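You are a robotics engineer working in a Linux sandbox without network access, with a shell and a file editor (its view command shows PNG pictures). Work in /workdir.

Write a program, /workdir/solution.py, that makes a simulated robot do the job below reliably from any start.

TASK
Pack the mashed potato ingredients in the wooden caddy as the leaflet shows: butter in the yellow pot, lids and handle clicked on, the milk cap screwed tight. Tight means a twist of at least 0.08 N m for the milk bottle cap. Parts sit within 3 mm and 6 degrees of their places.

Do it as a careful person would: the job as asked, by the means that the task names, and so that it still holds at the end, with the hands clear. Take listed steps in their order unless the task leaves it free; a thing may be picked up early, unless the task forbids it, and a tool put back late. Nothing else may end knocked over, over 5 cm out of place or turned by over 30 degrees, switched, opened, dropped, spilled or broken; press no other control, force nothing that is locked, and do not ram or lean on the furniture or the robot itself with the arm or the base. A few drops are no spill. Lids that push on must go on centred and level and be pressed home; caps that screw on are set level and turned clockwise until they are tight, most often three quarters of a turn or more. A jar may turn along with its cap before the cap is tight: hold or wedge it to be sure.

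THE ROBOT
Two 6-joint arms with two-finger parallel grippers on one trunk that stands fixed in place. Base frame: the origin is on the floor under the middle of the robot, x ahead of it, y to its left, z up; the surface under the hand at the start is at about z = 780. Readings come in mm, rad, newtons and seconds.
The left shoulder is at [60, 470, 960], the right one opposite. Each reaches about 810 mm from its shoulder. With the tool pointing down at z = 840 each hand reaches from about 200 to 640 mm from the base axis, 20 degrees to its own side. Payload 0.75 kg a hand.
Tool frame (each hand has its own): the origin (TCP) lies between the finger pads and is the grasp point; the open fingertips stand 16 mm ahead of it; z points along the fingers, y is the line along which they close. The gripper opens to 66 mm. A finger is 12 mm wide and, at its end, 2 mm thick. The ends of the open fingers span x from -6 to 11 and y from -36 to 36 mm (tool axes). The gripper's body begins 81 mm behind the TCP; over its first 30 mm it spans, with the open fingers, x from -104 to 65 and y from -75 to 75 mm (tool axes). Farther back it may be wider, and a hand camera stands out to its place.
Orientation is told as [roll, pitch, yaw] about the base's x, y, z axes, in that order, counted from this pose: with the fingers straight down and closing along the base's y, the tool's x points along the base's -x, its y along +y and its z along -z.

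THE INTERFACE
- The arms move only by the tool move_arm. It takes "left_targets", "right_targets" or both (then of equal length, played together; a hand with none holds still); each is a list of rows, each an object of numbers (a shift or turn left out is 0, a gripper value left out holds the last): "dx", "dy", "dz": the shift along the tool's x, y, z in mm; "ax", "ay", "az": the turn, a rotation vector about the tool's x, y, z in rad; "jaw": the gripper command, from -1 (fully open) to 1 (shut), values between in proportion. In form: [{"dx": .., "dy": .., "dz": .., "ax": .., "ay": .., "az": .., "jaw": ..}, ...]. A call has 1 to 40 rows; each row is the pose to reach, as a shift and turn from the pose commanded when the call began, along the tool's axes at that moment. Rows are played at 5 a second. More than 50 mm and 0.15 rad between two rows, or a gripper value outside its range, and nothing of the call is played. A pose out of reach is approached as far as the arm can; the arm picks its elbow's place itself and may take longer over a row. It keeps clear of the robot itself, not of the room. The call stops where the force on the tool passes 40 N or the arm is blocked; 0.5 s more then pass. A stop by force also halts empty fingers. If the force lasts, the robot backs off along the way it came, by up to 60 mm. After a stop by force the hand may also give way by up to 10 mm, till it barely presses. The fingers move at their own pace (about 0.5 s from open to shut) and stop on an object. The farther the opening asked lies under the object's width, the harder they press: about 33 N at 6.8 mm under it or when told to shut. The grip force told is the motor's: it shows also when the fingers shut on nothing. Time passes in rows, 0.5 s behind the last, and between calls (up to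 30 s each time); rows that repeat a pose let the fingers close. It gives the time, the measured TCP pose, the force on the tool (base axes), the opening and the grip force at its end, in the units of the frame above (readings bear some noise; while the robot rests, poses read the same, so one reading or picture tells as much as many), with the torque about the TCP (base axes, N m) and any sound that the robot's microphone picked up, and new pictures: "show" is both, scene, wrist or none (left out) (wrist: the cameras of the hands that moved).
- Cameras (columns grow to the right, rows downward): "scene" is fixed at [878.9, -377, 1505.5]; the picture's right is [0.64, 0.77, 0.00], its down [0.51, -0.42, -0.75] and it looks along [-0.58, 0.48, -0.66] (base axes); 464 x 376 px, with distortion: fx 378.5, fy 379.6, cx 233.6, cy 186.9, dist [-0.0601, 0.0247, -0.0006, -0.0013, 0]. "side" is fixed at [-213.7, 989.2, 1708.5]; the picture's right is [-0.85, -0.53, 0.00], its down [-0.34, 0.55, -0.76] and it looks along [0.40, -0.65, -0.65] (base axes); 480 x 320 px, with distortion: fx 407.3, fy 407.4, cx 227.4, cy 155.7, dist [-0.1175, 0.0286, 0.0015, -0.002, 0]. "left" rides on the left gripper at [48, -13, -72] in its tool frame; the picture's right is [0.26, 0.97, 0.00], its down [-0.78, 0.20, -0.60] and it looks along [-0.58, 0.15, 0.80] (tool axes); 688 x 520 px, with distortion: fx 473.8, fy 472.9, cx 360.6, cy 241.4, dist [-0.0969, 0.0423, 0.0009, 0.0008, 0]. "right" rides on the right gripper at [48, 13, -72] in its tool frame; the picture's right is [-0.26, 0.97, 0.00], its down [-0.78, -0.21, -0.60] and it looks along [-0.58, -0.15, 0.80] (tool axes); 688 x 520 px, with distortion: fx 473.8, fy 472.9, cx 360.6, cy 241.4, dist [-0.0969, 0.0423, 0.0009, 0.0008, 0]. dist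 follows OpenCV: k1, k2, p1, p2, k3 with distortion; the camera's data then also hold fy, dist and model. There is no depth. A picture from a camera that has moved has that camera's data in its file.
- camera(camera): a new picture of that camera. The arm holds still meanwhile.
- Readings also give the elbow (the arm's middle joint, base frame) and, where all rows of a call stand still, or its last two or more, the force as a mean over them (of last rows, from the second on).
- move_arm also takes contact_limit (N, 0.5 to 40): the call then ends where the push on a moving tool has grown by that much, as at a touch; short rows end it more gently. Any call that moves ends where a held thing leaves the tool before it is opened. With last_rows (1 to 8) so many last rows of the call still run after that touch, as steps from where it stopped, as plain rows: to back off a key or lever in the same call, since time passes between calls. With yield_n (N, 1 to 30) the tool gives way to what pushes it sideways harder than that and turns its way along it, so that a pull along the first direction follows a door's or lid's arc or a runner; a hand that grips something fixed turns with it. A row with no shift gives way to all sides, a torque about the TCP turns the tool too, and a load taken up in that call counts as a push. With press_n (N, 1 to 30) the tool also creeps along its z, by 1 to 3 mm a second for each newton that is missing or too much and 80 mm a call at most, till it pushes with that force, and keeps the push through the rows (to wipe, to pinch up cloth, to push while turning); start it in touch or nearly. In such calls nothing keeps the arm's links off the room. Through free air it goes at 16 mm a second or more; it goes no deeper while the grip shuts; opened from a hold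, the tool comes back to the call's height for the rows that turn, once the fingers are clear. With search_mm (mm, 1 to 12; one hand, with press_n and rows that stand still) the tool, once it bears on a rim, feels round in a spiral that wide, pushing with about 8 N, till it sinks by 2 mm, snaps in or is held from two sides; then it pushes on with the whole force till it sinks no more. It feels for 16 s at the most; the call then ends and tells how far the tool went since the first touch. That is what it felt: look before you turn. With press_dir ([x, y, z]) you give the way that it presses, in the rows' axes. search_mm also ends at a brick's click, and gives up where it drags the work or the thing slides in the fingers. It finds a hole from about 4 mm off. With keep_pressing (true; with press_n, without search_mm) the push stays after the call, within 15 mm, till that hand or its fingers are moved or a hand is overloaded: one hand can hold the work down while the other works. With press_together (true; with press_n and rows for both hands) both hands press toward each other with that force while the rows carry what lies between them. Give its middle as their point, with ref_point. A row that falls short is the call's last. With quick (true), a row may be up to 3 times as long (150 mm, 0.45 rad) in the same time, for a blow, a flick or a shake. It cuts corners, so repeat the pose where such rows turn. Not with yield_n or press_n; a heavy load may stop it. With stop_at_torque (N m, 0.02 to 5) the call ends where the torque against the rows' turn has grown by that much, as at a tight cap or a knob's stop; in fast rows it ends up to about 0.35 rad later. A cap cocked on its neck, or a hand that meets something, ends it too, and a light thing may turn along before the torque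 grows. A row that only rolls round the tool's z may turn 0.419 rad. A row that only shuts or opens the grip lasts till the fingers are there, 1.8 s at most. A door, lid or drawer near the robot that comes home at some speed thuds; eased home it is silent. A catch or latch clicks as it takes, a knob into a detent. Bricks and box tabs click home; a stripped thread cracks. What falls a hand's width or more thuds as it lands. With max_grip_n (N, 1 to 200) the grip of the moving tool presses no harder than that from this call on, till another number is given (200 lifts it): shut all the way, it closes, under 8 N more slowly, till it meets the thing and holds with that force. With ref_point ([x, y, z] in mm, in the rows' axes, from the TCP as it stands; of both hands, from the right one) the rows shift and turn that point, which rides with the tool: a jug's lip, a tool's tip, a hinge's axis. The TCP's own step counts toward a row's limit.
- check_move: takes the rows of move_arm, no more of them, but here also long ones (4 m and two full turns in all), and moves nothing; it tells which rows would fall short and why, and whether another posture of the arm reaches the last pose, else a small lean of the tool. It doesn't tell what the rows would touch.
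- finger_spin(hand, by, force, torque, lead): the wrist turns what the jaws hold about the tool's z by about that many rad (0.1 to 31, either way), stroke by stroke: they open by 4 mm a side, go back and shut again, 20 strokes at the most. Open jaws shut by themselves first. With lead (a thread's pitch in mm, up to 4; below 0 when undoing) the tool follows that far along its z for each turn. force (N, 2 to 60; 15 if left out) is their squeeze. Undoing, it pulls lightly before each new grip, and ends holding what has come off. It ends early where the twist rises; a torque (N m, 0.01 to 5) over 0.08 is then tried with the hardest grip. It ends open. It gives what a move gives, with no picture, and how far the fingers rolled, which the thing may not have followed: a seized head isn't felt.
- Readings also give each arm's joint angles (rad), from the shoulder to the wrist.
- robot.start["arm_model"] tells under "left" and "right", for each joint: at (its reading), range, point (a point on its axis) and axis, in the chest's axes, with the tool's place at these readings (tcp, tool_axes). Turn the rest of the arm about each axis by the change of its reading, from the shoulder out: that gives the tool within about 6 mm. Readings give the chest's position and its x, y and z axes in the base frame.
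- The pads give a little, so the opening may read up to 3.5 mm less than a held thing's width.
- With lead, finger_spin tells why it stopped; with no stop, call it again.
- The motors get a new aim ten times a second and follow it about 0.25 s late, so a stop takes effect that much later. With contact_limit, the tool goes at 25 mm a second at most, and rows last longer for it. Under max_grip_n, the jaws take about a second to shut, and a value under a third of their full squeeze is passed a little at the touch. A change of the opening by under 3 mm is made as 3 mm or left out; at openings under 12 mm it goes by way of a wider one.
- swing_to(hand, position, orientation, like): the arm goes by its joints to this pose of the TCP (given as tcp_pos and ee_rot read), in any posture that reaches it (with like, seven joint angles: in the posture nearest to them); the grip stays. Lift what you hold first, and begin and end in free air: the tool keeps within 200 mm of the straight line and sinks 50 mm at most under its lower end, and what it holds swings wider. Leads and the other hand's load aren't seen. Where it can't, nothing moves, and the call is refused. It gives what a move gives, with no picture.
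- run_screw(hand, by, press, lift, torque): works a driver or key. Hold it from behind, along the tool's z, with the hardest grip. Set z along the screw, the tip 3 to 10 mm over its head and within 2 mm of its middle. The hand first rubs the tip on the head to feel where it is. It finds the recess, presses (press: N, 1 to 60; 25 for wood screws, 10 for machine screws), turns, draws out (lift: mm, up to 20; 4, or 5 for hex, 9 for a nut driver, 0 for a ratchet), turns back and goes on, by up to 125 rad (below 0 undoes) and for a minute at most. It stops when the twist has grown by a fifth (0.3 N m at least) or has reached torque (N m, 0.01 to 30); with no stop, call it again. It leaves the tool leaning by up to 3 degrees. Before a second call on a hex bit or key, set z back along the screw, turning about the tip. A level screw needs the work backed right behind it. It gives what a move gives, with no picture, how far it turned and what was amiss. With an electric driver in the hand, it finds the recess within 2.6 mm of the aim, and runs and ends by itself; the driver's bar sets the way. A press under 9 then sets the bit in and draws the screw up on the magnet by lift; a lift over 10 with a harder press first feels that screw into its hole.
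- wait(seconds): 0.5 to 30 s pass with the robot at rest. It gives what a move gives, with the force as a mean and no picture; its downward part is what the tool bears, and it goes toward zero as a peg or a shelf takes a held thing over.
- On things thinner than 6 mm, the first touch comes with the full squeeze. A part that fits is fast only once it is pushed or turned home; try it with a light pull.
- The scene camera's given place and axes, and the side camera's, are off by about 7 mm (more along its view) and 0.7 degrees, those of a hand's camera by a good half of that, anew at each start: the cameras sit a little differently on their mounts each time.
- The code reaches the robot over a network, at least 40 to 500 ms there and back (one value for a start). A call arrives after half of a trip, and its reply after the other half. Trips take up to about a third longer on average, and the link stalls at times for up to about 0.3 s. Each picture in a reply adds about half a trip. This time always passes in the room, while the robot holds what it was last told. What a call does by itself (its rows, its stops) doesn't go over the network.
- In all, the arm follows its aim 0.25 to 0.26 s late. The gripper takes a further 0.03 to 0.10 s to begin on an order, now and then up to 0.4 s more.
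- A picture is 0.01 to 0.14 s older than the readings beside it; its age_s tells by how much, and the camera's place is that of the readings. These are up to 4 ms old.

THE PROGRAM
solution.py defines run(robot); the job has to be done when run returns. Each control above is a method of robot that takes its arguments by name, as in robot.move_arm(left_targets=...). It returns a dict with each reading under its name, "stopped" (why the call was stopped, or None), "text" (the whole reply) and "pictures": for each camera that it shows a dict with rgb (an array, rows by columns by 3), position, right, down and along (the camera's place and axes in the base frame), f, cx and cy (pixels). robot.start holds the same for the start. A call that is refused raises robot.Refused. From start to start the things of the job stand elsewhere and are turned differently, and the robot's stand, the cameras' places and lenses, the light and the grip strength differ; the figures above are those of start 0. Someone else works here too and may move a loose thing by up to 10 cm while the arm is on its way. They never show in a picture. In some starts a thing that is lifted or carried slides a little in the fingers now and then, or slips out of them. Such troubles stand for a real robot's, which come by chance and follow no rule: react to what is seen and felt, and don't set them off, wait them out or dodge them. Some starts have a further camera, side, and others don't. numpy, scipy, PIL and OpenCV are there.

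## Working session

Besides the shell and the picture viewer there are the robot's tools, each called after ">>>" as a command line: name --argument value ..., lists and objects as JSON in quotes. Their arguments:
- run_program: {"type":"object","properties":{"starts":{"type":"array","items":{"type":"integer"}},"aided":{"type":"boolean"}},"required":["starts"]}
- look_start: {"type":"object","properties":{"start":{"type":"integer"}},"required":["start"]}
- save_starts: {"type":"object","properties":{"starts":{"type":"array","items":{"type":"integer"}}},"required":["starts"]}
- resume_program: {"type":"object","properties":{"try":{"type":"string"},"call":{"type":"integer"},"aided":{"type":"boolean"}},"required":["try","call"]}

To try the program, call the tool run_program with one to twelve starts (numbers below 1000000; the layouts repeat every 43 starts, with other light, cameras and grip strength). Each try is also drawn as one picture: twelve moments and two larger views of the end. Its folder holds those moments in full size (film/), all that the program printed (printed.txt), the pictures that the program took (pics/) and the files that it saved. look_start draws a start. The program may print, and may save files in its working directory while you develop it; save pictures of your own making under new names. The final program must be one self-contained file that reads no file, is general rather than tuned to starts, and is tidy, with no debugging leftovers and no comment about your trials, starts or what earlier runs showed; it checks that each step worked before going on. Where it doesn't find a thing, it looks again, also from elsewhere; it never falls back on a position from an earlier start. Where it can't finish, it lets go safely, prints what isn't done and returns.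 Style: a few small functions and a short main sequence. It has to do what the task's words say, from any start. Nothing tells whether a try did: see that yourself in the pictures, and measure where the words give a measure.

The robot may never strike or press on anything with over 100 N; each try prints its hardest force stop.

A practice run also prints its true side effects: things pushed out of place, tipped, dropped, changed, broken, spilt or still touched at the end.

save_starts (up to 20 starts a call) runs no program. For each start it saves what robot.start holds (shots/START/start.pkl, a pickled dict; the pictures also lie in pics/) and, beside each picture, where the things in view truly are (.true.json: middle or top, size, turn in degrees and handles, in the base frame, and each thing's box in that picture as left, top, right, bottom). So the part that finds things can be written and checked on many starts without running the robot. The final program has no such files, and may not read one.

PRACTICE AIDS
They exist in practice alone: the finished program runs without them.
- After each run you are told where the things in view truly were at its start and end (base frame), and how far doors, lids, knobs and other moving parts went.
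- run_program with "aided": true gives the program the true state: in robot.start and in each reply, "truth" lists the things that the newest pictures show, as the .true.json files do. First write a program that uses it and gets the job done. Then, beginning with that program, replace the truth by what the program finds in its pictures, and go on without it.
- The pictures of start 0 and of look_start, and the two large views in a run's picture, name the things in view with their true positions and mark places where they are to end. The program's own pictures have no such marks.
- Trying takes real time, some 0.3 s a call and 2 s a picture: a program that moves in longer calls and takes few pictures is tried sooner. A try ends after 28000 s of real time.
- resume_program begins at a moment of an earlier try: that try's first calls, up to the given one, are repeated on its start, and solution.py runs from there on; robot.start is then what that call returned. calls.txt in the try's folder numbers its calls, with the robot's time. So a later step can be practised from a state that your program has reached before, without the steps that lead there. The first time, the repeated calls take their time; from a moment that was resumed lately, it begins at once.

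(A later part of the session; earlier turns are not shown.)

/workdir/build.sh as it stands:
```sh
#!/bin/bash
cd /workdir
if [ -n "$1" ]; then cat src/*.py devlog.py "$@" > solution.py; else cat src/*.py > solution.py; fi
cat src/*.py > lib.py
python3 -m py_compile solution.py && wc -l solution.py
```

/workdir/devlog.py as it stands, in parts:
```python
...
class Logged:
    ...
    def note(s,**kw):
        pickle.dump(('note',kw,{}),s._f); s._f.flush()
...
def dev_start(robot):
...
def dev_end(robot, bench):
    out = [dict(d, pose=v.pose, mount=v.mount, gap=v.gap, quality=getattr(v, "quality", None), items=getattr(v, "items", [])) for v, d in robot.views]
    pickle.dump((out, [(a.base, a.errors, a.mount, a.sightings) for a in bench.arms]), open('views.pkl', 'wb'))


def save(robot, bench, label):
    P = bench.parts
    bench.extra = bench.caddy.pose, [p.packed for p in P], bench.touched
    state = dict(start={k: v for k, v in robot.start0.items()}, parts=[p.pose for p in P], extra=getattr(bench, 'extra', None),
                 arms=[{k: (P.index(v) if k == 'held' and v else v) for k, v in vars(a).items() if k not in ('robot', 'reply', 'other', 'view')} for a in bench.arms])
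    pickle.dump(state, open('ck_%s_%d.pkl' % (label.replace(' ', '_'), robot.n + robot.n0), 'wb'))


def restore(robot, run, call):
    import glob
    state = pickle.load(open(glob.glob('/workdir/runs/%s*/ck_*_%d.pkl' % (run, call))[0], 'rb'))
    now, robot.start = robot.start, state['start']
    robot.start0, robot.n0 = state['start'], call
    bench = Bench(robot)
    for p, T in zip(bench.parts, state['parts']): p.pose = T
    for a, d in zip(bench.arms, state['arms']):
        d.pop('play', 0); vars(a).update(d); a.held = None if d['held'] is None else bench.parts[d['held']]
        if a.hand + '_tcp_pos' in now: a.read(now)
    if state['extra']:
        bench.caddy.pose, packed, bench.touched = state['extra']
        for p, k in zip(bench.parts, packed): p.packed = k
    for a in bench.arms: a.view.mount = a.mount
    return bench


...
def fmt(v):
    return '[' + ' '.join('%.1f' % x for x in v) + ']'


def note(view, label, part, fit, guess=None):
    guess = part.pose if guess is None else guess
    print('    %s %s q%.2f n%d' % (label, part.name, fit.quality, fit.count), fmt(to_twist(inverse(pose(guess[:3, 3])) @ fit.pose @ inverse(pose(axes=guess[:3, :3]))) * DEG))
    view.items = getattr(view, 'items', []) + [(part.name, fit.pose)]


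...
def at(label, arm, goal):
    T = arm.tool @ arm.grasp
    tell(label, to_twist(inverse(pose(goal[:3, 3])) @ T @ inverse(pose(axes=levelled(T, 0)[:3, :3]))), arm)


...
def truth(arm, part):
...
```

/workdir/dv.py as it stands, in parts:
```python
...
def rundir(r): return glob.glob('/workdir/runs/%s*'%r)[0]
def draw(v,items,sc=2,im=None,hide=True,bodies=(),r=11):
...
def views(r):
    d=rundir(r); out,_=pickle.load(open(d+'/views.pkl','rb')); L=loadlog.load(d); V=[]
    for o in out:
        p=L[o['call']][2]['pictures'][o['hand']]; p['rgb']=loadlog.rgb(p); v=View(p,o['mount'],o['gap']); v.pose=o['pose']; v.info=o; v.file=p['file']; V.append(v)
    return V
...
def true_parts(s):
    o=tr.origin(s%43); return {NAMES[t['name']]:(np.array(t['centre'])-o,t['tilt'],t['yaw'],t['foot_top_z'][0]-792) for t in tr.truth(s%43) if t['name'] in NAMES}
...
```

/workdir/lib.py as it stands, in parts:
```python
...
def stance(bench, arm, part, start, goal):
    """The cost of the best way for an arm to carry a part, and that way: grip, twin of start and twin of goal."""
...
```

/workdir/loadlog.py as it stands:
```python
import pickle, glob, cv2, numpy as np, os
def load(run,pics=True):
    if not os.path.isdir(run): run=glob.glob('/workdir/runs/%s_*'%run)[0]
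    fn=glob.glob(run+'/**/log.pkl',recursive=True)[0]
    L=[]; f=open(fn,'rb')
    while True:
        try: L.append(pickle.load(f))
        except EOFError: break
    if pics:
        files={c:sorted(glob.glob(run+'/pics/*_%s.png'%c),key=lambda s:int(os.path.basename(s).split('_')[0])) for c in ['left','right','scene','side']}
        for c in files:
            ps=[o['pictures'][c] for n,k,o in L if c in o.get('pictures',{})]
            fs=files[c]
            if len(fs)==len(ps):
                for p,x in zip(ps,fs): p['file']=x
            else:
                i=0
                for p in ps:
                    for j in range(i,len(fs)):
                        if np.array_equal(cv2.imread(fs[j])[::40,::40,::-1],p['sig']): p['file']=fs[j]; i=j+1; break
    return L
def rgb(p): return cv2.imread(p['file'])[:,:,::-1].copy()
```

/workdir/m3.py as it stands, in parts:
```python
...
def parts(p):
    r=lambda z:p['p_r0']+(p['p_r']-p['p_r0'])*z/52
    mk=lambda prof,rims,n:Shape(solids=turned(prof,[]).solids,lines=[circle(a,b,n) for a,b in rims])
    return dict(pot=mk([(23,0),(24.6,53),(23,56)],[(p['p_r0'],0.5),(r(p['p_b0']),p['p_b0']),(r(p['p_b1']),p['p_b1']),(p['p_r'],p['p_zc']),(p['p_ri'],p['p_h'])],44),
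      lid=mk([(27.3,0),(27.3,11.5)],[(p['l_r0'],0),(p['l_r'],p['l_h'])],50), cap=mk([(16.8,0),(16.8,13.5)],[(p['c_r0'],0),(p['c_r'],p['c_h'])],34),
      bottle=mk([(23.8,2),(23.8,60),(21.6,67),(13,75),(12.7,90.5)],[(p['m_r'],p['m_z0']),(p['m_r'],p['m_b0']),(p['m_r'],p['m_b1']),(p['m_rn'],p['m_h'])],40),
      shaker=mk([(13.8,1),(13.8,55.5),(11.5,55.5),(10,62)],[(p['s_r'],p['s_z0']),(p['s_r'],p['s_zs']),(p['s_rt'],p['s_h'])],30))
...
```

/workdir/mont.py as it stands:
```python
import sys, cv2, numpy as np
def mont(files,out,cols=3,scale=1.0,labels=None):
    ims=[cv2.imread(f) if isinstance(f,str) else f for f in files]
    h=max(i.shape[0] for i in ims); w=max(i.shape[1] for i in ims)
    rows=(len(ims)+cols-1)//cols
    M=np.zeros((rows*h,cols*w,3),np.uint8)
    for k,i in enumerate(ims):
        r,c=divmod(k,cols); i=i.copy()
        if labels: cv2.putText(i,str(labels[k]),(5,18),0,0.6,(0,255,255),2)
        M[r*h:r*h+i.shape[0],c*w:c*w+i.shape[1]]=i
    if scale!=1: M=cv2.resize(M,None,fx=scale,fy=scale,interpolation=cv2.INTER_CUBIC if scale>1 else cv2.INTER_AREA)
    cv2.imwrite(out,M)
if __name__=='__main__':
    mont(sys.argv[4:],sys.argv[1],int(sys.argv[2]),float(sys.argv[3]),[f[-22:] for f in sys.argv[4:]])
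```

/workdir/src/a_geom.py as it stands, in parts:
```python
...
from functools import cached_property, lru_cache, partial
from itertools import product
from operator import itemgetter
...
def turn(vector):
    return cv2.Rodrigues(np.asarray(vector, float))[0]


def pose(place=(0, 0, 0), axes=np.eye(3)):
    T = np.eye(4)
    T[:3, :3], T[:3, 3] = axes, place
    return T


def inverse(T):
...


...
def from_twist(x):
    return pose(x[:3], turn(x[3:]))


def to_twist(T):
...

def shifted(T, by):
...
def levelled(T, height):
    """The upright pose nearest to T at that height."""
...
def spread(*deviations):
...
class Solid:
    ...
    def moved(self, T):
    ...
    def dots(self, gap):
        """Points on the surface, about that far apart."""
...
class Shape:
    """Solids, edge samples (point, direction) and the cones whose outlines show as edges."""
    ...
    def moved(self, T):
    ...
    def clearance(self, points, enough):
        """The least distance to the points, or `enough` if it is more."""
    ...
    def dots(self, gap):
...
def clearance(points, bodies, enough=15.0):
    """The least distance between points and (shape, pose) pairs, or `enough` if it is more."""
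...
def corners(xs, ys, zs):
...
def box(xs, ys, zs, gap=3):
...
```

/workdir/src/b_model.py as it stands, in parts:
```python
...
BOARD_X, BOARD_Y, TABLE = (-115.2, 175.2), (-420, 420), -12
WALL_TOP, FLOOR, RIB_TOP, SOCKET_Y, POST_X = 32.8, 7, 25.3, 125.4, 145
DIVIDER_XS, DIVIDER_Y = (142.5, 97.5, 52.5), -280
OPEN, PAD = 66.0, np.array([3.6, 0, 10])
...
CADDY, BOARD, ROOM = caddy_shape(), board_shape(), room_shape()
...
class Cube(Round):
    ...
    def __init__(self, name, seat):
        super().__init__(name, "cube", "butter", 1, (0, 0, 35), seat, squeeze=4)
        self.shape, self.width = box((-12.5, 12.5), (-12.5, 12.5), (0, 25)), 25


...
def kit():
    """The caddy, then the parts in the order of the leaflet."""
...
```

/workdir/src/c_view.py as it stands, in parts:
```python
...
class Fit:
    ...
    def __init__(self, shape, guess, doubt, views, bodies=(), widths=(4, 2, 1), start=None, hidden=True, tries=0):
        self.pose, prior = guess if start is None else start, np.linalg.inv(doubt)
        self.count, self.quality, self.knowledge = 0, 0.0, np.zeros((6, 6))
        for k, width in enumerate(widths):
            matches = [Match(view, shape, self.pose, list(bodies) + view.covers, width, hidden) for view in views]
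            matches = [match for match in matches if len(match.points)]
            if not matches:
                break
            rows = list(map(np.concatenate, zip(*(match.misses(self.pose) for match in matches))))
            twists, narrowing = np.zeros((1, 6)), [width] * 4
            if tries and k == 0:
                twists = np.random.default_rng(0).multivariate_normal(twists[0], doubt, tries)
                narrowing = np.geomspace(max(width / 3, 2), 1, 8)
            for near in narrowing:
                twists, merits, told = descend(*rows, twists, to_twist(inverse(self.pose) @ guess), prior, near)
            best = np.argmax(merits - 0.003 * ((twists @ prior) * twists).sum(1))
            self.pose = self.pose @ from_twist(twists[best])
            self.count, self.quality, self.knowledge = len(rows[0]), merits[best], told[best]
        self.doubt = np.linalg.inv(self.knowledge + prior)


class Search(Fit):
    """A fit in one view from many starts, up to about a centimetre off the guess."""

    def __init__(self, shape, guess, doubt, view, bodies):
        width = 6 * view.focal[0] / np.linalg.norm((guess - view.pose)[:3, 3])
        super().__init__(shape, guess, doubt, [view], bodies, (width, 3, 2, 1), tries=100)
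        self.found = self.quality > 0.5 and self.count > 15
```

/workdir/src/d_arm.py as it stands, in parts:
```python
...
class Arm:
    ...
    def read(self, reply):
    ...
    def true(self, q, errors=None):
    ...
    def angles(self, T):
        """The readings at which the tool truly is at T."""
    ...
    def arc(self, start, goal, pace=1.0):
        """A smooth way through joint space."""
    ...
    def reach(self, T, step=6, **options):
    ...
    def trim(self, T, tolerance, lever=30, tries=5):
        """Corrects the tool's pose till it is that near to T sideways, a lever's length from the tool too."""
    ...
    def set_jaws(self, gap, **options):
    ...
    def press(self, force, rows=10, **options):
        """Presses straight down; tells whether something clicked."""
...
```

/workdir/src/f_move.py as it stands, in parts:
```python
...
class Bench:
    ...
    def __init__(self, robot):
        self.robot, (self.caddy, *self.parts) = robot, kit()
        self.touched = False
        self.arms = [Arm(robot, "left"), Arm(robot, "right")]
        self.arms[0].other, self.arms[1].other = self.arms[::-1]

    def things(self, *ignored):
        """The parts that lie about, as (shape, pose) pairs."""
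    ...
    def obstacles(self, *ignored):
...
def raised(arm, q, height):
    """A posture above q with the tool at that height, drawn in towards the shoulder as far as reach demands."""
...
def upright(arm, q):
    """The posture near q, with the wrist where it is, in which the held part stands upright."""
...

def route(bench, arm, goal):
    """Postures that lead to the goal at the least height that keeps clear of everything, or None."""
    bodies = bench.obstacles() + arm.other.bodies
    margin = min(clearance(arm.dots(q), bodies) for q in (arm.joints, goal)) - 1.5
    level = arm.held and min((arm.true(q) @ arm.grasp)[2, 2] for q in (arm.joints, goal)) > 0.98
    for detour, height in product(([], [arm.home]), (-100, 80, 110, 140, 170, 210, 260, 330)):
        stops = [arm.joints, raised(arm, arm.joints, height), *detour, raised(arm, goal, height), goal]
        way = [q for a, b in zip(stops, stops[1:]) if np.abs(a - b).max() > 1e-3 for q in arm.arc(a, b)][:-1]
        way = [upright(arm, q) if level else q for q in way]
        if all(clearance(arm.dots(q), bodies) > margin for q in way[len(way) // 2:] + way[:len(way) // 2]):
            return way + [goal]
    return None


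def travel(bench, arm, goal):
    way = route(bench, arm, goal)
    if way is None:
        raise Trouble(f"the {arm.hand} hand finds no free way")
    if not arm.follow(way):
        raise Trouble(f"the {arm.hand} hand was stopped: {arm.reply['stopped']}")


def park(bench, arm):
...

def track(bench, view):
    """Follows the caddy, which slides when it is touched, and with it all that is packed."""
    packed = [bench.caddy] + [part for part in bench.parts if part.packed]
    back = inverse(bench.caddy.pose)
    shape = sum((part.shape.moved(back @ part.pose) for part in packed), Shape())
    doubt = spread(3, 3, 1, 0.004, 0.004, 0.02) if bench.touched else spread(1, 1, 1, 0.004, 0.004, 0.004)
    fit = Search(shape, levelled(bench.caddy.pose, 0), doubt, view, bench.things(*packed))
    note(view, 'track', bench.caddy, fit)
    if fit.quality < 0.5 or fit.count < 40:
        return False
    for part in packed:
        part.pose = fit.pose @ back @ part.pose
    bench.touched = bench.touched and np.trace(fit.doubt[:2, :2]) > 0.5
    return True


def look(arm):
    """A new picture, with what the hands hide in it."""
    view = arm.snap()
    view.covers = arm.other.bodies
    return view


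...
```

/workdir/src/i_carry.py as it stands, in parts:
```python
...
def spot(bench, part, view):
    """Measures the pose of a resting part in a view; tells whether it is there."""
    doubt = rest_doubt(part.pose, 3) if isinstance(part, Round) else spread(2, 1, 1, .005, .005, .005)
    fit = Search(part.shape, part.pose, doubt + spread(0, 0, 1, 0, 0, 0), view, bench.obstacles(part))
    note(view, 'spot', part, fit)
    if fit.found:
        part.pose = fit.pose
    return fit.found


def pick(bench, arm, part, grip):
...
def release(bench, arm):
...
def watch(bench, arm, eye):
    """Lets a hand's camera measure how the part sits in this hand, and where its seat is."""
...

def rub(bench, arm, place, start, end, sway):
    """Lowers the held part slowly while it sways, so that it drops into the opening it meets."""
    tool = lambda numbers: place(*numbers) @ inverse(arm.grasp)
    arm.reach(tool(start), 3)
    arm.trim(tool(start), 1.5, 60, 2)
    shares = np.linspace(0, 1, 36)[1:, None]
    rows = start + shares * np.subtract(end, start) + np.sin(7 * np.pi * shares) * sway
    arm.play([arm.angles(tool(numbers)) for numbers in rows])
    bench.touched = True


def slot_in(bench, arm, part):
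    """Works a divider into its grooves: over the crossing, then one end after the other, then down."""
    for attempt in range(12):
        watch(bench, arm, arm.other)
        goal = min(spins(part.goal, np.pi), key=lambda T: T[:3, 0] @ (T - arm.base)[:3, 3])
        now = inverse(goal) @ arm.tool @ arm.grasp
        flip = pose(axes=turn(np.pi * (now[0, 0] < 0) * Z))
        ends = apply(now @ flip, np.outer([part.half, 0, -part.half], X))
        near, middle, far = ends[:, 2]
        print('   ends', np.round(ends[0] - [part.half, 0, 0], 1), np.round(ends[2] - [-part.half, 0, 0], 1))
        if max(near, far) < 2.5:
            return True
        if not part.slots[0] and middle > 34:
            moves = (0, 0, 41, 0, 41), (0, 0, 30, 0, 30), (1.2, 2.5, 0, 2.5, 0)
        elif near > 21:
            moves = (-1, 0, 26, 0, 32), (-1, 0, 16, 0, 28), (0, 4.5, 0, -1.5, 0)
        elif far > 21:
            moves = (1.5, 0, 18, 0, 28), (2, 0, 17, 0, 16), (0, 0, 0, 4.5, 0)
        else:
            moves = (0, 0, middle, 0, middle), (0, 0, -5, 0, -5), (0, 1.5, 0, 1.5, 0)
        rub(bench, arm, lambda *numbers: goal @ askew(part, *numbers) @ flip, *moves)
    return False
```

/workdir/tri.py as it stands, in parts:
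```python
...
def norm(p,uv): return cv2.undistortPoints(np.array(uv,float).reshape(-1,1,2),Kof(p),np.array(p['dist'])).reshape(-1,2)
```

```bash
cd /workdir && head -16 runs/025_start6/printed.txt; cat > s1.py <<'E'
from dv import *
import sys
r=sys.argv[1]; V=views(r); K={p.name:p for p in kit()}
idx=[int(a) for a in sys.argv[2:]]
ims=[]; sc=2 if len(idx)==1 else 1
for i in idx:
    v=V[i]; items=[]
    for sh,T in v.info.get('items',[]): items.append((K[sh].shape,T,(255,0,255) if sh!='caddy' else (0,255,0)))
    ims.append(draw(v,items,sc,r=9 if sc==2 else 12)[::-1,::-1].copy())
mont(ims,'v/a.png',min(len(ims),2 if len(ims)<5 else 3),1 if len(ims)<5 else .67,idx)
print(len(V))
E
python3 s1.py 025 1 2 4 7 8 12 13 14 16
```

```text
yellow pot cost 0.37 tilt 20
    spot yellow pot q0.70 n186 [2.9 -0.5 -0.5 -0.2 -0.1 -0.0]
    grip [0.5 -0.0 1.8 0.1 -0.1 -0.3] F [1.5 -0.7 -0.4] gap 48.4 
    held yellow pot q0.58 n152 [-0.4 -0.1 -0.9 0.3 1.0 -0.0]
    track caddy q0.17 n140 [-1.3 0.1 0.6 0.4 -0.2 -0.1]
    over [1.3 0.4 6.0 -0.1 -0.2 -0.0] F [-0.1 -1.9 0.5] gap 48.4 
    down [2.2 -1.2 5.9 -0.4 -0.4 0.0] F [1.0 -1.9 7.9] gap 48.4 
    track caddy q0.37 n189 [-0.5 1.0 0.9 0.3 -0.2 -0.3]
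    spot yellow pot q0.19 n168 [0.5 7.7 -0.4 0.2 -0.1 0.0]
    off [1.9 -1.4 6.0]
    TRUE yellow pot [39.9 6.7 6.0 62.0] tilt 0
green pot cost 0.08 tilt 10
    spot green pot q0.86 n185 [0.7 -0.1 -1.0 0.2 0.3 -0.0]
    grip [-1.0 -0.8 -0.8 -0.2 0.0 -0.1] F [1.0 -0.6 -0.4] gap 49.0 
    held green pot q0.68 n169 [0.1 -0.5 0.5 0.1 0.4 -0.0]
    track caddy q0.43 n325 [-2.6 1.3 1.4 0.1 -0.3 -0.3]
17
```

View /workdir/v/a.png

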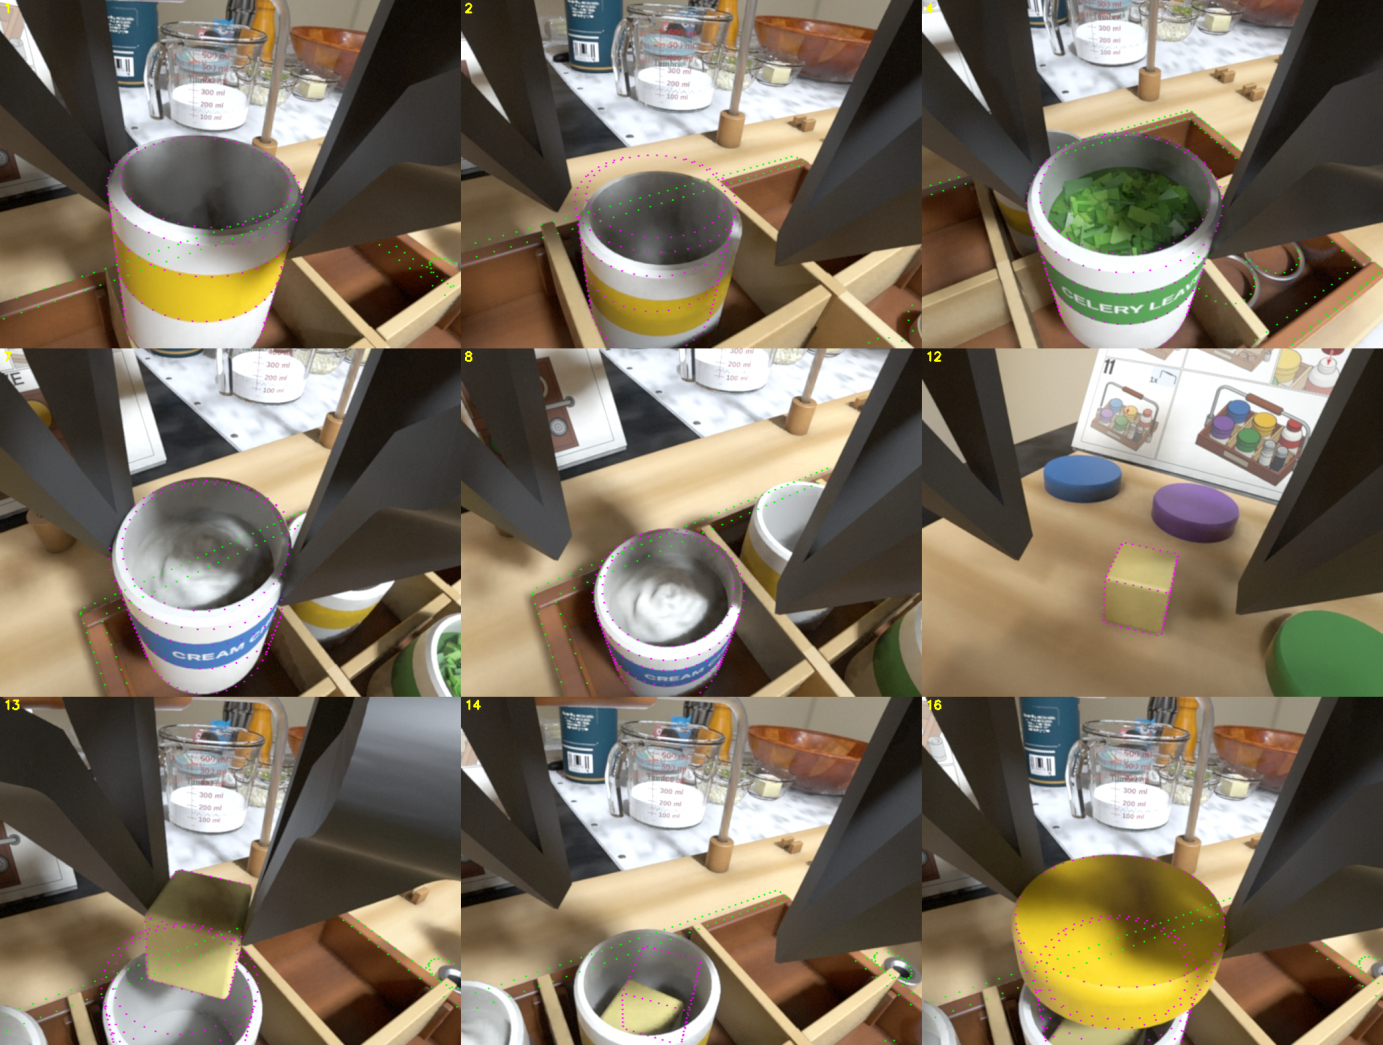

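```bash
cd /workdir && cat > z1.py <<'E'
from dv import *
import loadlog, pickle
L=loadlog.load(rundir('025')); o=np.array([418,-50,792])
last=None
for i,(n,kw,d) in enumerate(L):
    if d.get('pictures'):
        print(i,[(np.array(t['centre'])-o).tolist()+[t['yaw']] for t in d.get('truth',[]) if t['name']=='long divider'],end='; ')
st=pickle.load(open(rundir('024')+'/ck_done_right_short_divider_191.pkl','rb'))
print('\ncaddy',to_twist(st['extra'][0])*[1,1,1,57,57,57])
T=true_parts(6); K=kit()[1:]
for p,P in zip(K,st['parts']):
    if p.name in T: print(p.name,P[:3,3],T[p.name][0])
V=views('025')
for v in V:
    print([(n,np.round(P[:3,3],1).tolist()) for n,P in v.info['items'][:1]], np.round(v.info['q'],2))
E
python3 z1.py
```

```text
4 [[-15.0, 7.0, 25.0, -91.0]]; 12 [[-19.0, -4.0, 25.0, -93.0]]; 23 [[-20.0, 9.0, 25.0, -91.0]]; 26 [[-20.0, 9.0, 25.0, -91.0]]; 33 [[-20.0, 9.0, 25.0, -91.0]]; 39 [[-20.0, 9.0, 25.0, -91.0]]; 42 [[-20.0, 9.0, 25.0, -91.0]]; 49 [[-20.0, 9.0, 25.0, -91.0]]; 55 [[-20.0, 9.0, 25.0, -91.0]]; 58 [[-20.0, 9.0, 25.0, -91.0]]; 67 [[-20.0, 9.0, 25.0, -91.0]]; 73 [[-20.0, 9.0, 25.0, -91.0]]; 76 [[-20.0, 9.0, 25.0, -91.0]]; 84 [[-20.0, 9.0, 25.0, -91.0]]; 92 [[-20.0, 9.0, 25.0, -91.0]]; 95 [[-20.0, 9.0, 25.0, -91.0]]; 101 [[-20.0, 9.0, 25.0, -91.0]]; 
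caddy [-14.52   6.76  -1.24  -0.38   0.14  -0.54]
yellow pot [ 37.24 400.17   0.12] [ 37. 401.  28.]
green pot [-63.95 288.94   0.22] [-65. 290.  28.]
blue pot [-64.43 204.95   0.65] [-65. 205.  28.]
purple pot [-72.48 368.78   0.09] [-74. 370.  28.]
butter [ 25.17 289.15  -0.72] [ 25. 290.  12.]
yellow lid [115.   204.2   -0.55] [115. 205.   6.]
green lid [ 25.02 204.93   0.12] [ 25. 205.   6.]
blue lid [114.75 374.02  -0.2 ] [115. 375.   6.]
purple lid [114.85 289.25  -0.15] [115. 290.   6.]
milk bottle [ -54.86 -194.74   -0.12] [ -55. -195.   45.]
milk cap [ -69.83 -265.09    0.3 ] [ -70. -265.    7.]
salt [ -10.11 -319.95    0.68] [ -10. -320.   31.]
pepper [  -9.94 -381.82    0.37] [ -10. -382.   31.]
[('yellow pot', [40.1, 399.7, -0.4])] [-0.48  0.34  1.88  0.37  0.75 -1.21]
[('yellow pot', [21.3, 6.5, 44.6])] [-0.95  1.08  0.59  0.05  1.12 -0.15]
[('caddy', [-15.0, 7.8, -0.3])] [-0.96  1.02  0.76  0.06  1.   -0.17]
[('green pot', [-63.2, 288.9, -0.8])] [-0.7   0.22  1.98  0.02  0.73 -0.22]
[('green pot', [-50.7, 7.7, 46.0])] [-1.04  1.04  0.61  0.03  1.31 -0.24]
[('caddy', [-15.0, 8.1, 0.3])] [-1.05  1.01  0.71  0.04  1.23 -0.26]
[('blue pot', [-64.3, 204.3, 0.3])] [-0.82  0.43  1.66 -0.04  0.92  0.07]
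[('blue pot', [23.0, 78.8, 47.5])] [-0.85  1.04  0.6  -0.02  1.4  -0.03]
[('caddy', [-13.6, 6.7, -1.8])] [-0.85  1.03  0.66 -0.02  1.33 -0.04]
[('purple pot', [-72.1, 368.6, -1.2])] [-0.47  0.17  2.01 -0.04  0.92  0.12]
[('purple pot', [-48.7, 82.8, 45.2])] [-0.95  0.91  0.85 -0.02  1.37 -0.14]
[('caddy', [-14.6, 8.1, -0.2])] [-0.96  0.9   0.91 -0.02  1.31 -0.15]
[('butter', [28.6, 288.6, -3.0])] [-0.7   0.48  1.79  0.4   0.66 -1.16]
[('butter', [25.2, 5.5, 69.3])] [-0.95  1.07  0.57  0.05  1.13 -0.14]
[('caddy', [-15.4, 7.7, -0.1])] [-0.94  1.02  0.66  0.02  1.09 -0.13]
[('yellow lid', [119.4, 202.3, -1.8])] [-0.63  0.76  1.35  0.11  0.65 -0.34]
[('yellow lid', [25.1, 6.1, 76.9])] [-0.95  1.09  0.57  0.05  1.11 -0.15]
```

```bash
cd /workdir && python3 - <<'E'
s=open('src/c_view.py').read()
a=s.index('class Search')
s=s[:a]+'''class Search(Fit):
    """A fit in one view from many starts, up to about a centimetre off the guess."""

    def __init__(self, shape, guess, doubt, view, bodies):
        scale = view.focal[0] / np.linalg.norm((guess - view.pose)[:3, 3])
        widths = np.maximum(scale * np.array([6, 1.5, 0.9, 0.55]), 1)
        super().__init__(shape, guess, doubt, [view], bodies, widths, tries=100)
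        self.found = self.quality > 0.5 and self.count > 15
'''
s=s.replace("narrowing = np.geomspace(max(width / 3, 2), 1, 8)","narrowing = np.geomspace(max(width / 3, 2), widths[-1], 8)")
open('src/c_view.py','w').write(s)
s=open('src/b_model.py').read()
s=s.replace("WALL_TOP, FLOOR, RIB_TOP, SOCKET_Y, POST_X = 32.8, 7, 25.3, 125.4, 145","WALL_TOP, FLOOR, SOCKET_Y, POST_X = 32.8, 6, 125.4, 145")
open('src/b_model.py','w').write(s)
E
./build.sh; cat > z1.py <<'E'
from dv import *
V=views('025'); K=kit(); P={p.name:p for p in K}
C=pose([-20,9,0],turn(-0.014*Z))
pots={'yellow pot':(39.9,6.7),'green pot':(-30,-2.5),'blue pot':(42.8,71.8),'purple pot':(-33.3,72.4)}
rs=np.random.default_rng(1); ims=[]
for i,n in ((2,1),(4,1),(5,2),(7,2),(8,3),(10,3),(11,4),(13,4),(14,4),(16,4)):
    v=V[i]; shape=CADDY
    for p in K[1:4]: shape=shape+p.shape.moved(p.place)
    cov=[(P[k].shape,C@pose([*xy,6])) for k,xy in list(pots.items())[:n]]
    if v.info['held']: cov.append((P[v.info['held']].shape,v.info['items'][0][1]))
    out=[]
    for t in range(3):
        g=C@from_twist(rs.normal(size=6)*[2.5,2.5,1,0,0,0.01])
        f=Search(shape,g,spread(3,3,2,.005,.005,.02),v,cov); out.append('q%.2f n%d '%(f.quality,f.count)+str(np.round(to_twist(inverse(C)@f.pose)*[1,1,1,57,57,57],1)))
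    print(i,*out); ims.append(draw(v,[(shape,f.pose)],1,bodies=cov,r=12)[::-1,::-1].copy())
mont([ims[k] for k in (0,2,6,8)],'v/a.png',2,1)
E
python3 z1.py
```

```text
1304 solution.py
2 q0.88 n198 [-0.  -1.   0.8 -0.1 -0.  -0.2] q0.88 n198 [-0.  -1.   0.8 -0.1 -0.  -0.2] q0.88 n198 [-0.  -1.   0.8 -0.1 -0.  -0.2]
4 q0.78 n293 [ 0.3 -0.8  0.8 -0.1  0.1 -0.1] q0.78 n292 [ 0.3 -0.8  0.8 -0.1  0.1 -0.1] q0.77 n292 [ 0.3 -0.8  0.7 -0.2  0.1 -0.1]
5 q0.79 n416 [ 0.3 -0.9  0.8 -0.2  0.  -0.2] q0.79 n416 [ 0.3 -0.9  0.8 -0.2 -0.  -0.2] q0.79 n417 [ 0.3 -0.8  0.8 -0.2 -0.  -0.2]
7 q0.62 n229 [ 1.5 -2.  -0.3 -0.3 -0.5 -0. ] q0.62 n228 [ 1.5 -2.  -0.4 -0.3 -0.5 -0. ] q0.63 n228 [ 1.5 -2.  -0.5 -0.2 -0.5 -0. ]
8 q0.63 n225 [ 0.5 -1.4  0.4  0.   0.1 -0.4] q0.62 n225 [ 0.5 -1.3  0.5 -0.   0.1 -0.4] q0.62 n227 [ 0.6 -1.4  0.4  0.   0.1 -0.3]
10 q0.75 n253 [ 0.9 -1.4 -0.1 -0.2 -0.  -0.3] q0.75 n254 [ 0.9 -1.4 -0.2 -0.2 -0.  -0.3] q0.75 n253 [ 0.9 -1.4 -0.1 -0.2 -0.  -0.3]
11 q0.71 n349 [ 0.6 -1.1  0.2 -0.2  0.2 -0.3] q0.72 n349 [ 0.6 -1.2  0.2 -0.2  0.2 -0.3] q0.70 n353 [ 1.2 -1.4 -0.3 -0.2  0.  -0.3]
13 q0.92 n133 [ 0.  -1.1  1.1 -0.2  0.2 -0.3] q0.92 n134 [ 0.1 -1.1  1.1 -0.2  0.2 -0.3] q0.92 n133 [ 0.1 -1.1  1.1 -0.2  0.2 -0.3]
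14 q0.87 n199 [-0.1 -0.9  1.2 -0.2  0.2 -0.2] q0.87 n199 [-0.2 -0.9  1.2 -0.2  0.2 -0.2] q0.87 n199 [-0.2 -0.9  1.2 -0.2  0.2 -0.2]
16 q0.91 n105 [-0.2 -1.   1.4 -0.2  0.3 -0.2] q0.91 n105 [-0.2 -1.1  1.3 -0.2  0.2 -0.2] q0.91 n105 [-0.2 -1.1  1.4 -0.2  0.3 -0.2]
```

View /workdir/v/a.png

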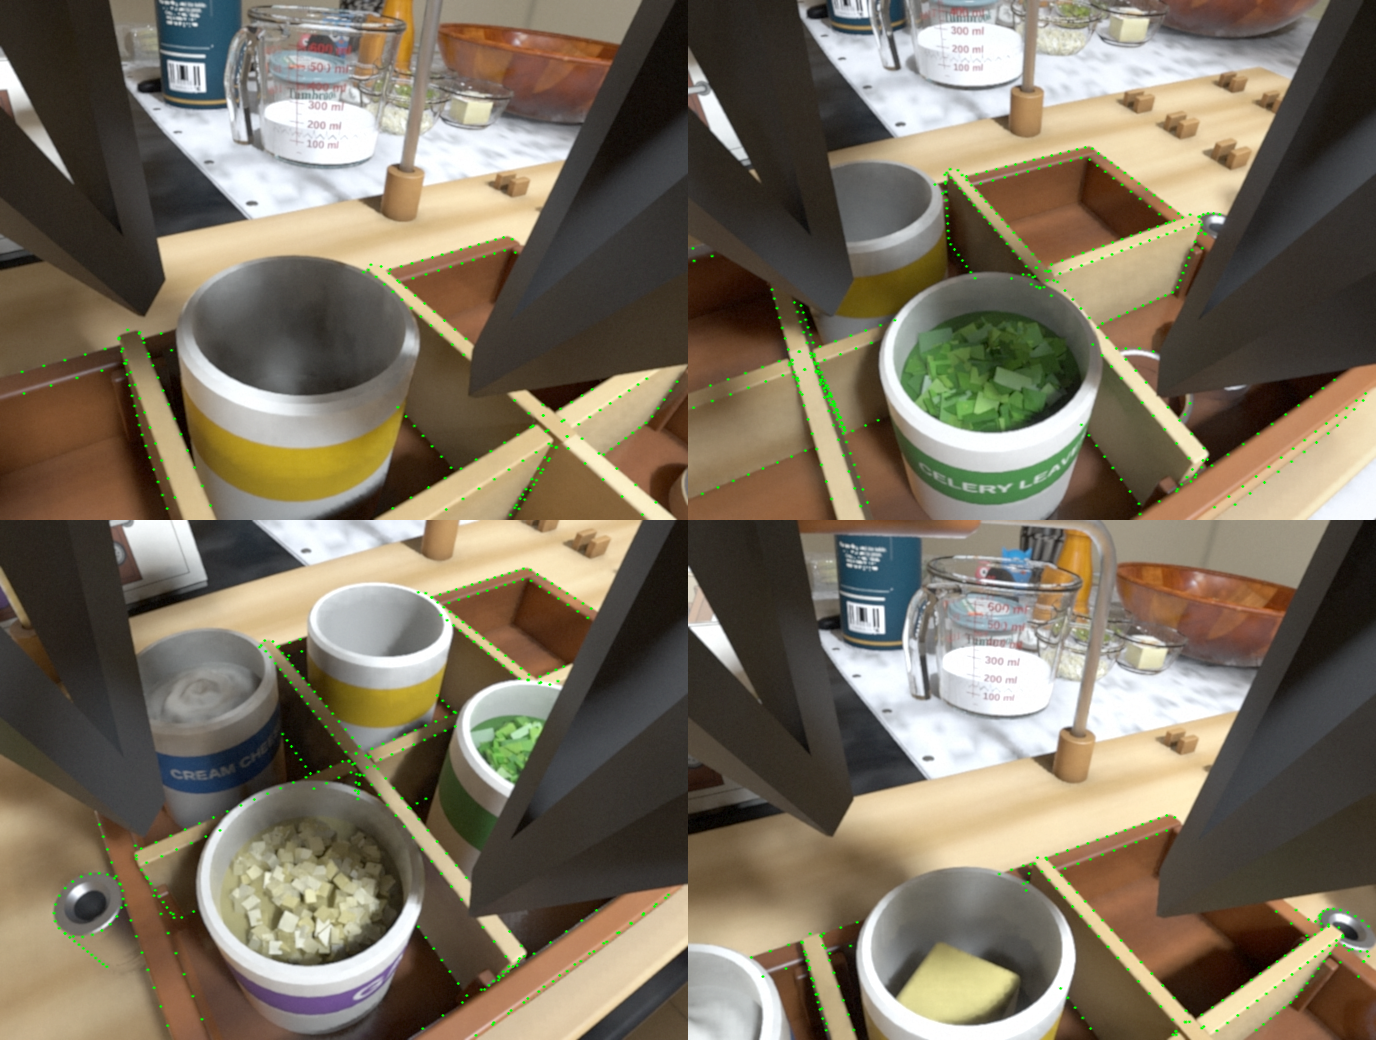

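```bash
cd /workdir
python3 - <<'E'
s=open('src/f_move.py').read()
a=s.index('def route('); b=s.index('def travel(')
s=s[:a]+'''def route(bench, arm, goal):
    """Postures that lead up, across and down to the goal at the least height that keeps well clear, or None."""
    bodies = bench.obstacles() + arm.other.bodies
    least = min(clearance(arm.dots(q), bodies) for q in (arm.joints, goal)) - 1.5
    level = arm.held and min((arm.true(q) @ arm.grasp)[2, 2] for q in (arm.joints, goal)) > 0.98

    def leg(a, b, margin):
        way = [upright(arm, q) if level else q for q in arm.arc(a, b)] if np.abs(a - b).max() > 1e-3 else []
        order = way[len(way) // 2:] + way[:len(way) // 2]
        return way if all(clearance(arm.dots(q), bodies, 25) > margin for q in order) else None

    for margin, detour, height in product((20, 10, least), (False, True), (-100, 80, 105, 130, 160, 200, 260, 330)):
        stops = [raised(arm, arm.joints, height), *[arm.home] * detour, raised(arm, goal, height)]
        legs = [(a, b, margin) for a, b in zip(stops, stops[1:])] + [(arm.joints, stops[0], least), (stops[-1], goal, least)]
        ways = list(takewhile(lambda way: way is not None, (leg(*ends) for ends in legs)))
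        if len(ways) == len(legs):
            return (ways[-2] + sum(ways[:-2], []) + ways[-1])[:-1] + [goal]
    return None


'''+s[b:]
a=s.index('def track('); b=s.index('def look(')
s=s[:a]+'''def track(bench, view, starts=((0, 0, 0),)):
    """Follows the caddy, which slides when it is touched, and with it all that is packed."""
    packed = [bench.caddy] + [part for part in bench.parts if part.packed]
    back = inverse(bench.caddy.pose)
    shape = sum((part.shape.moved(back @ part.pose) for part in packed), Shape())
    fits = [Search(shape, shifted(levelled(bench.caddy.pose, 0), start), spread(3, 3, 1.5, 0.005, 0.005, 0.02), view,
                   bench.things(*packed)) for start in starts]
    fit = max(fits, key=lambda fit: fit.quality)
    note(view, 'track', bench.caddy, fit)
    if fit.quality < 0.52 or fit.count < 40:
        return len(starts) == 1 and track(bench, view, corners((-10, 0, 10), (-10, 0, 10), [0]))
    for part in packed:
        part.pose = fit.pose @ back @ part.pose
    return True


'''+s[b:]
s=s.replace("        self.touched = False\n","")
open('src/f_move.py','w').write(s)
s=open('src/a_geom.py').read()
s=s.replace("import product","import product, takewhile")
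open('src/a_geom.py','w').write(s)
s=open('src/i_carry.py').read()
s=s.replace("    bench.touched = True\n","").replace("doubt + spread(0, 0, 1, 0, 0, 0)","doubt + spread(0, 0, 1.5, 0, 0, 0)")
s=s.replace("def rub(bench, arm,","def rub(arm,").replace("rub(bench, arm,","rub(arm,")
s=s.replace('''        if max(near, far) < 2.5:''','''        if max(near, far) < 3:''').replace("middle > 34","middle > 35").replace("near > 21","near > 22").replace("far > 21","far > 22")
s=s.replace("(0, 0, 41, 0, 41), (0, 0, 30, 0, 30)","(0, 0, 41, 0, 41), (0, 0, 30, 0, 30)").replace("(-1, 0, 26, 0, 32), (-1, 0, 16, 0, 28)","(-1, 0, 27, 0, 33), (-1, 0, 17, 0, 29)").replace("(1.5, 0, 18, 0, 28), (2, 0, 17, 0, 16)","(1.5, 0, 19, 0, 29), (1.5, 0, 18, 0, 17)")
open('src/i_carry.py','w').write(s)
s=open('devlog.py').read()
s=s.replace("[p.packed for p in P], bench.touched","[p.packed for p in P], 0").replace("packed, bench.touched =","packed, _ =")
open('devlog.py','w').write(s)
s=open('src/b_model.py').read()
s=s.replace("box((-12.5, 12.5), (-12.5, 12.5), (0, 25)), 25","box((-12.2, 12.2), (-12.2, 12.2), (0.3, 24.7)), 25")
open('src/b_model.py','w').write(s)
E
cat > t_c.py <<'E'


def target(arm, part):
    return pose(part.goal[:3, 3], levelled(arm.tool @ arm.grasp, 0)[:3, :3])


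def fetch(bench, part):
    arm = bench.arms[part.side < 0]
    park(bench, arm.other)
    cost, (grip, part.pose, goal) = stance(bench, arm, part, part.pose, part.goal)
    print(part.name, 'cost %.2f tilt %.0f' % (cost, np.degrees(np.arccos(-grip[2, 2]))))
    pick(bench, arm, part, grip)
    travel(bench, arm, arm.angles(shifted(goal, (part.depth + 15) * Z) @ inverse(arm.grasp)))
    watch(bench, arm, arm)
    return arm


def check(bench, arm, part):
    arm.set_jaws(OPEN)
    view = look(arm); track(bench, view); spot(bench, part, view)
    print('    off', fmt(to_twist(inverse(part.goal) @ part.pose)[:3])); truth(arm, part)
    part.packed = True
    if part.seat is not bench.caddy: spot(bench, part.seat, view); truth(arm, part.seat)


def run(robot):
    robot = dev_start(robot); bench = restore(robot, '024', 191)
    for p in bench.parts[:3]: p.pose = p.goal
    try:
        for part in bench.parts[3:8]:
            arm = fetch(bench, part)
            goal = target(arm, part)
            T = lambda z: shifted(goal, z * Z) @ inverse(arm.grasp)
            h = part.depth + 8
            arm.reach(T(h)); arm.trim(T(h), 2.5 if part.kind == 'pot' else 1); at('over', arm, goal)
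            arm.reach(T(2), 4); arm.trim(T(2), 0.8); at('down', arm, goal)
            release(bench, arm)
            if part.kind == 'cube': part.pose = shifted(part.pose, -20 * Z)
            check(bench, arm, part)
            save(robot, bench, 'done ' + part.name)
        part = bench.parts[8]
        arm = fetch(bench, part)
        save(robot, bench, 'above ' + part.name)
        goal = target(arm, part)
        T = lambda z: shifted(goal, z * Z) @ inverse(arm.grasp)
        arm.reach(T(13)); arm.trim(T(13), 0.7); at('over', arm, goal)
        for f in (3, 8, 15, 25):
            c = arm.press(f); at('press %d' % f, arm, goal)
            if c: break
        watch(bench, arm, arm)
        release(bench, arm); check(bench, arm, part)
    finally:
        dev_end(robot, bench)
E
./build.sh t_c.py
```

```text
1481 solution.py
```

>>> resume_program --try "024_start6" --call 191 --aided true

```text
start 6: the program ran to its end; ended at 882 s after 123 calls; force stops 0; side effects: caddy long is still touched; caddy cross1 is still touched; picture: runs/026_start6/film.png
truly, at the start (base frame, mm): long divider middle [560.0, -330.0, 811.0], turned -90.0 degrees; short divider middle [515.0, -330.0, 811.0], turned -90.0 degrees; short divider middle [470.0, -330.0, 811.0], turned -90.0 degrees; garlic pot middle [344.0, 320.0, 820.0], turned -33.0 degrees; celery leaves pot middle [353.0, 240.0, 820.0], turned -90.0 degrees; cream cheese pot middle [353.0, 155.0, 820.0], turned -90.0 degrees; butter pot middle [455.0, 351.0, 820.0], turned 156.0 degrees; butter cube middle [443.0, 240.0, 804.0], turned -78.0 degrees; small milk bottle middle [363.0, -245.0, 837.0], turned -90.0 degrees; salt shaker middle [408.0, -370.0, 823.0], turned -90.0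 degrees; pepper shaker middle [408.0, -432.0, 823.0], turned -90.0 degrees; purple pot lid middle [533.0, 240.0, 798.0], turned -90.0 degrees; green pot lid middle [443.0, 155.0, 798.0], turned -90.0 degrees; blue pot lid middle [533.0, 325.0, 798.0], turned -90.0 degrees; yellow pot lid middle [533.0, 155.0, 798.0], turned -90.0 degrees; milk bottle cap middle [348.0, -315.0, 799.0], turned -90.0 degrees
truly, at the end (base frame, mm): long divider middle [400.0, -40.0, 817.0], turned -90.0 degrees; short divider middle [400.0, -77.0, 817.0], turned 180.0 degrees; short divider middle [400.0, -3.0, 817.0], turned -180.0 degrees; garlic pot middle [364.0, 35.0, 826.0], turned -46.0 degrees; celery leaves pot middle [364.0, -40.0, 826.0], turned -122.0 degrees; cream cheese pot middle [437.0, 35.0, 826.0], turned -85.0 degrees; butter pot middle [447.0, -50.0, 826.0], turned 82.0 degrees; butter cube middle [448.0, -49.0, 826.0], turned -141.0 degrees; small milk bottle middle [363.0, -245.0, 837.0], turned -90.0 degrees; salt shaker middle [408.0, -370.0, 823.0], turned -90.0 degrees; pepper shaker middle [408.0, -432.0, 823.0], turned -90.0 degrees; purple pot lid middle [533.0, 240.0, 798.0], turned -90.0 degrees; green pot lid middle [443.0, 155.0, 798.0], turned -90.0 degrees; blue pot lid middle [533.0, 325.0, 798.0], turned -90.0 degrees; yellow pot lid middle [447.0, -50.0, 853.0], turned -116.0 degrees; milk bottle cap middle [348.0, -315.0, 799.0], turned -90.0 degrees
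 0
    spot purple pot q0.90 n162 [0.6 -0.2 -1.4 0.1 0.4 -0.0]
    grip [-0.7 0.4 -0.7 0.1 -0.3 0.3] F [1.9 -0.8 1.2] gap 49.4 
    held purple pot q0.82 n172 [-0.1 -0.2 0.4 -0.0 0.3 0.0]
    track caddy q0.71 n461 [-0.7 0.3 0.1 -0.1 0.2 -0.4]
    over [-0.1 1.4 44.6 -0.0 -0.1 0.0] F [1.2 -0.6 -2.7] gap 49.4 
    down [-0.1 0.7 2.2 0.2 0.0 0.0] F [3.6 -3.9 -0.2] gap 49.4 
    track caddy q0.69 n698 [0.3 0.5 -0.1 0.1 -0.3 0.2]
    spot purple pot q0.85 n169 [0.0 0.4 -1.0 -0.4 0.4 -0.1]
    off [-0.0 0.7 1.2]
    TRUE purple pot [-36.3 74.4 6.0 62.0] tilt 0
butter cost 0.40 tilt 20
    spot butter q0.91 n57 [1.6 -1.3 -0.5 -0.1 0.1 2.1]
    grip [-0.2 -0.8 0.7 -0.1 0.0 -0.0] F [2.1 -0.6 -0.3] gap 24.1 
    held butter q0.84 n56 [1.4 -1.4 -1.0 2.1 1.6 0.3]
    track caddy q0.85 n231 [-0.9 -0.2 0.9 -0.3 0.2 -0.1]
    spot yellow pot q0.85 n74 [-0.1 0.1 -0.0 0.1 0.0 -0.0]
    over [0.7 -0.7 30.9 -0.3 -0.2 0.0] F [0.2 -0.1 -1.7] gap 24.1 
    down [0.1 0.7 3.6 0.2 -0.1 0.0] F [-3.4 4.6 -1.2] gap 24.1 
    track caddy q0.80 n399 [-0.2 0.2 -0.1 0.2 -0.0 -0.0]
    spot butter q0.00 n0 [0.0 0.0 0.0 0.0 0.0 0.0]
    off [-0.1 0.5 -16.0]
    TRUE butter [39.0 0.7 22.0 47.0] tilt 0
    spot yellow pot q0.81 n155 [0.0 -0.0 -0.1 0.0 0.1 -0.1]
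    TRUE yellow pot [38.0 -0.3 6.0 62.0] tilt 0
yellow lid cost 0.44 tilt 20
    spot yellow lid q0.81 n54 [2.9 -2.2 -0.5 0.2 0.1 -0.0]
    grip [-0.9 0.1 -0.6 -0.4 -0.2 -0.2] F [1.2 0.2 -0.6] gap 55.4 
    held yellow lid q0.80 n75 [-1.7 1.5 1.8 0.0 -0.3 0.0]
    track caddy q0.80 n206 [0.1 -0.0 0.1 -0.1 0.0 0.0]
    spot yellow pot q0.77 n58 [-0.2 0.1 0.4 0.1 -0.0 -0.0]
    over [-0.7 1.2 14.5 0.3 0.3 -0.0] F [-3.5 5.3 -1.4] gap 55.4 
    press 3 [2.0 -3.5 1.7 -1.0 -0.6 0.0] F [1.5 -1.3 6.6] gap 55.4 
    press 8 [2.8 -4.3 1.6 -1.3 -0.9 -0.0] F [0.7 -0.5 9.5] gap 55.4 
    press 15 [5.6 -8.0 0.4 -2.6 -1.8 -0.0] F [1.5 -1.5 15.6] gap 55.4 heard: snap
    press 25 [8.9 -11.7 -0.7 -3.8 -2.9 -0.0] F [-0.4 2.1 26.4] gap 55.4 
    held yellow lid q0.72 n54 [0.1 -0.1 -0.3 1.3 1.1 0.0]
    track caddy q0.57 n165 [0.3 -0.9 0.2 0.2 0.2 0.1]
    spot yellow pot q0.40 n81 [1.8 -5.2 -0.4 0.1 0.0 0.0]
    track caddy q0.42 n240 [-1.6 4.8 0.0 -0.2 -0.2 0.3]
    track caddy q0.42 n240 [-1.6 4.8 0.0 -0.2 -0.2 0.3]
    spot yellow lid q0.72 n58 [-3.6 4.6 0.5 0.2 0.2 -0.0]
    off [8.2 0.3 0.3]
    TRUE yellow lid [47.0 -10.0 54.0 67.0] tilt 0
    spot yellow pot q0.79 n71 [5.6 -5.4 -1.3 -0.1 0.0 0.0]
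    TRUE yellow pot [47.0 -10.0 6.0 62.0] tilt 0
```

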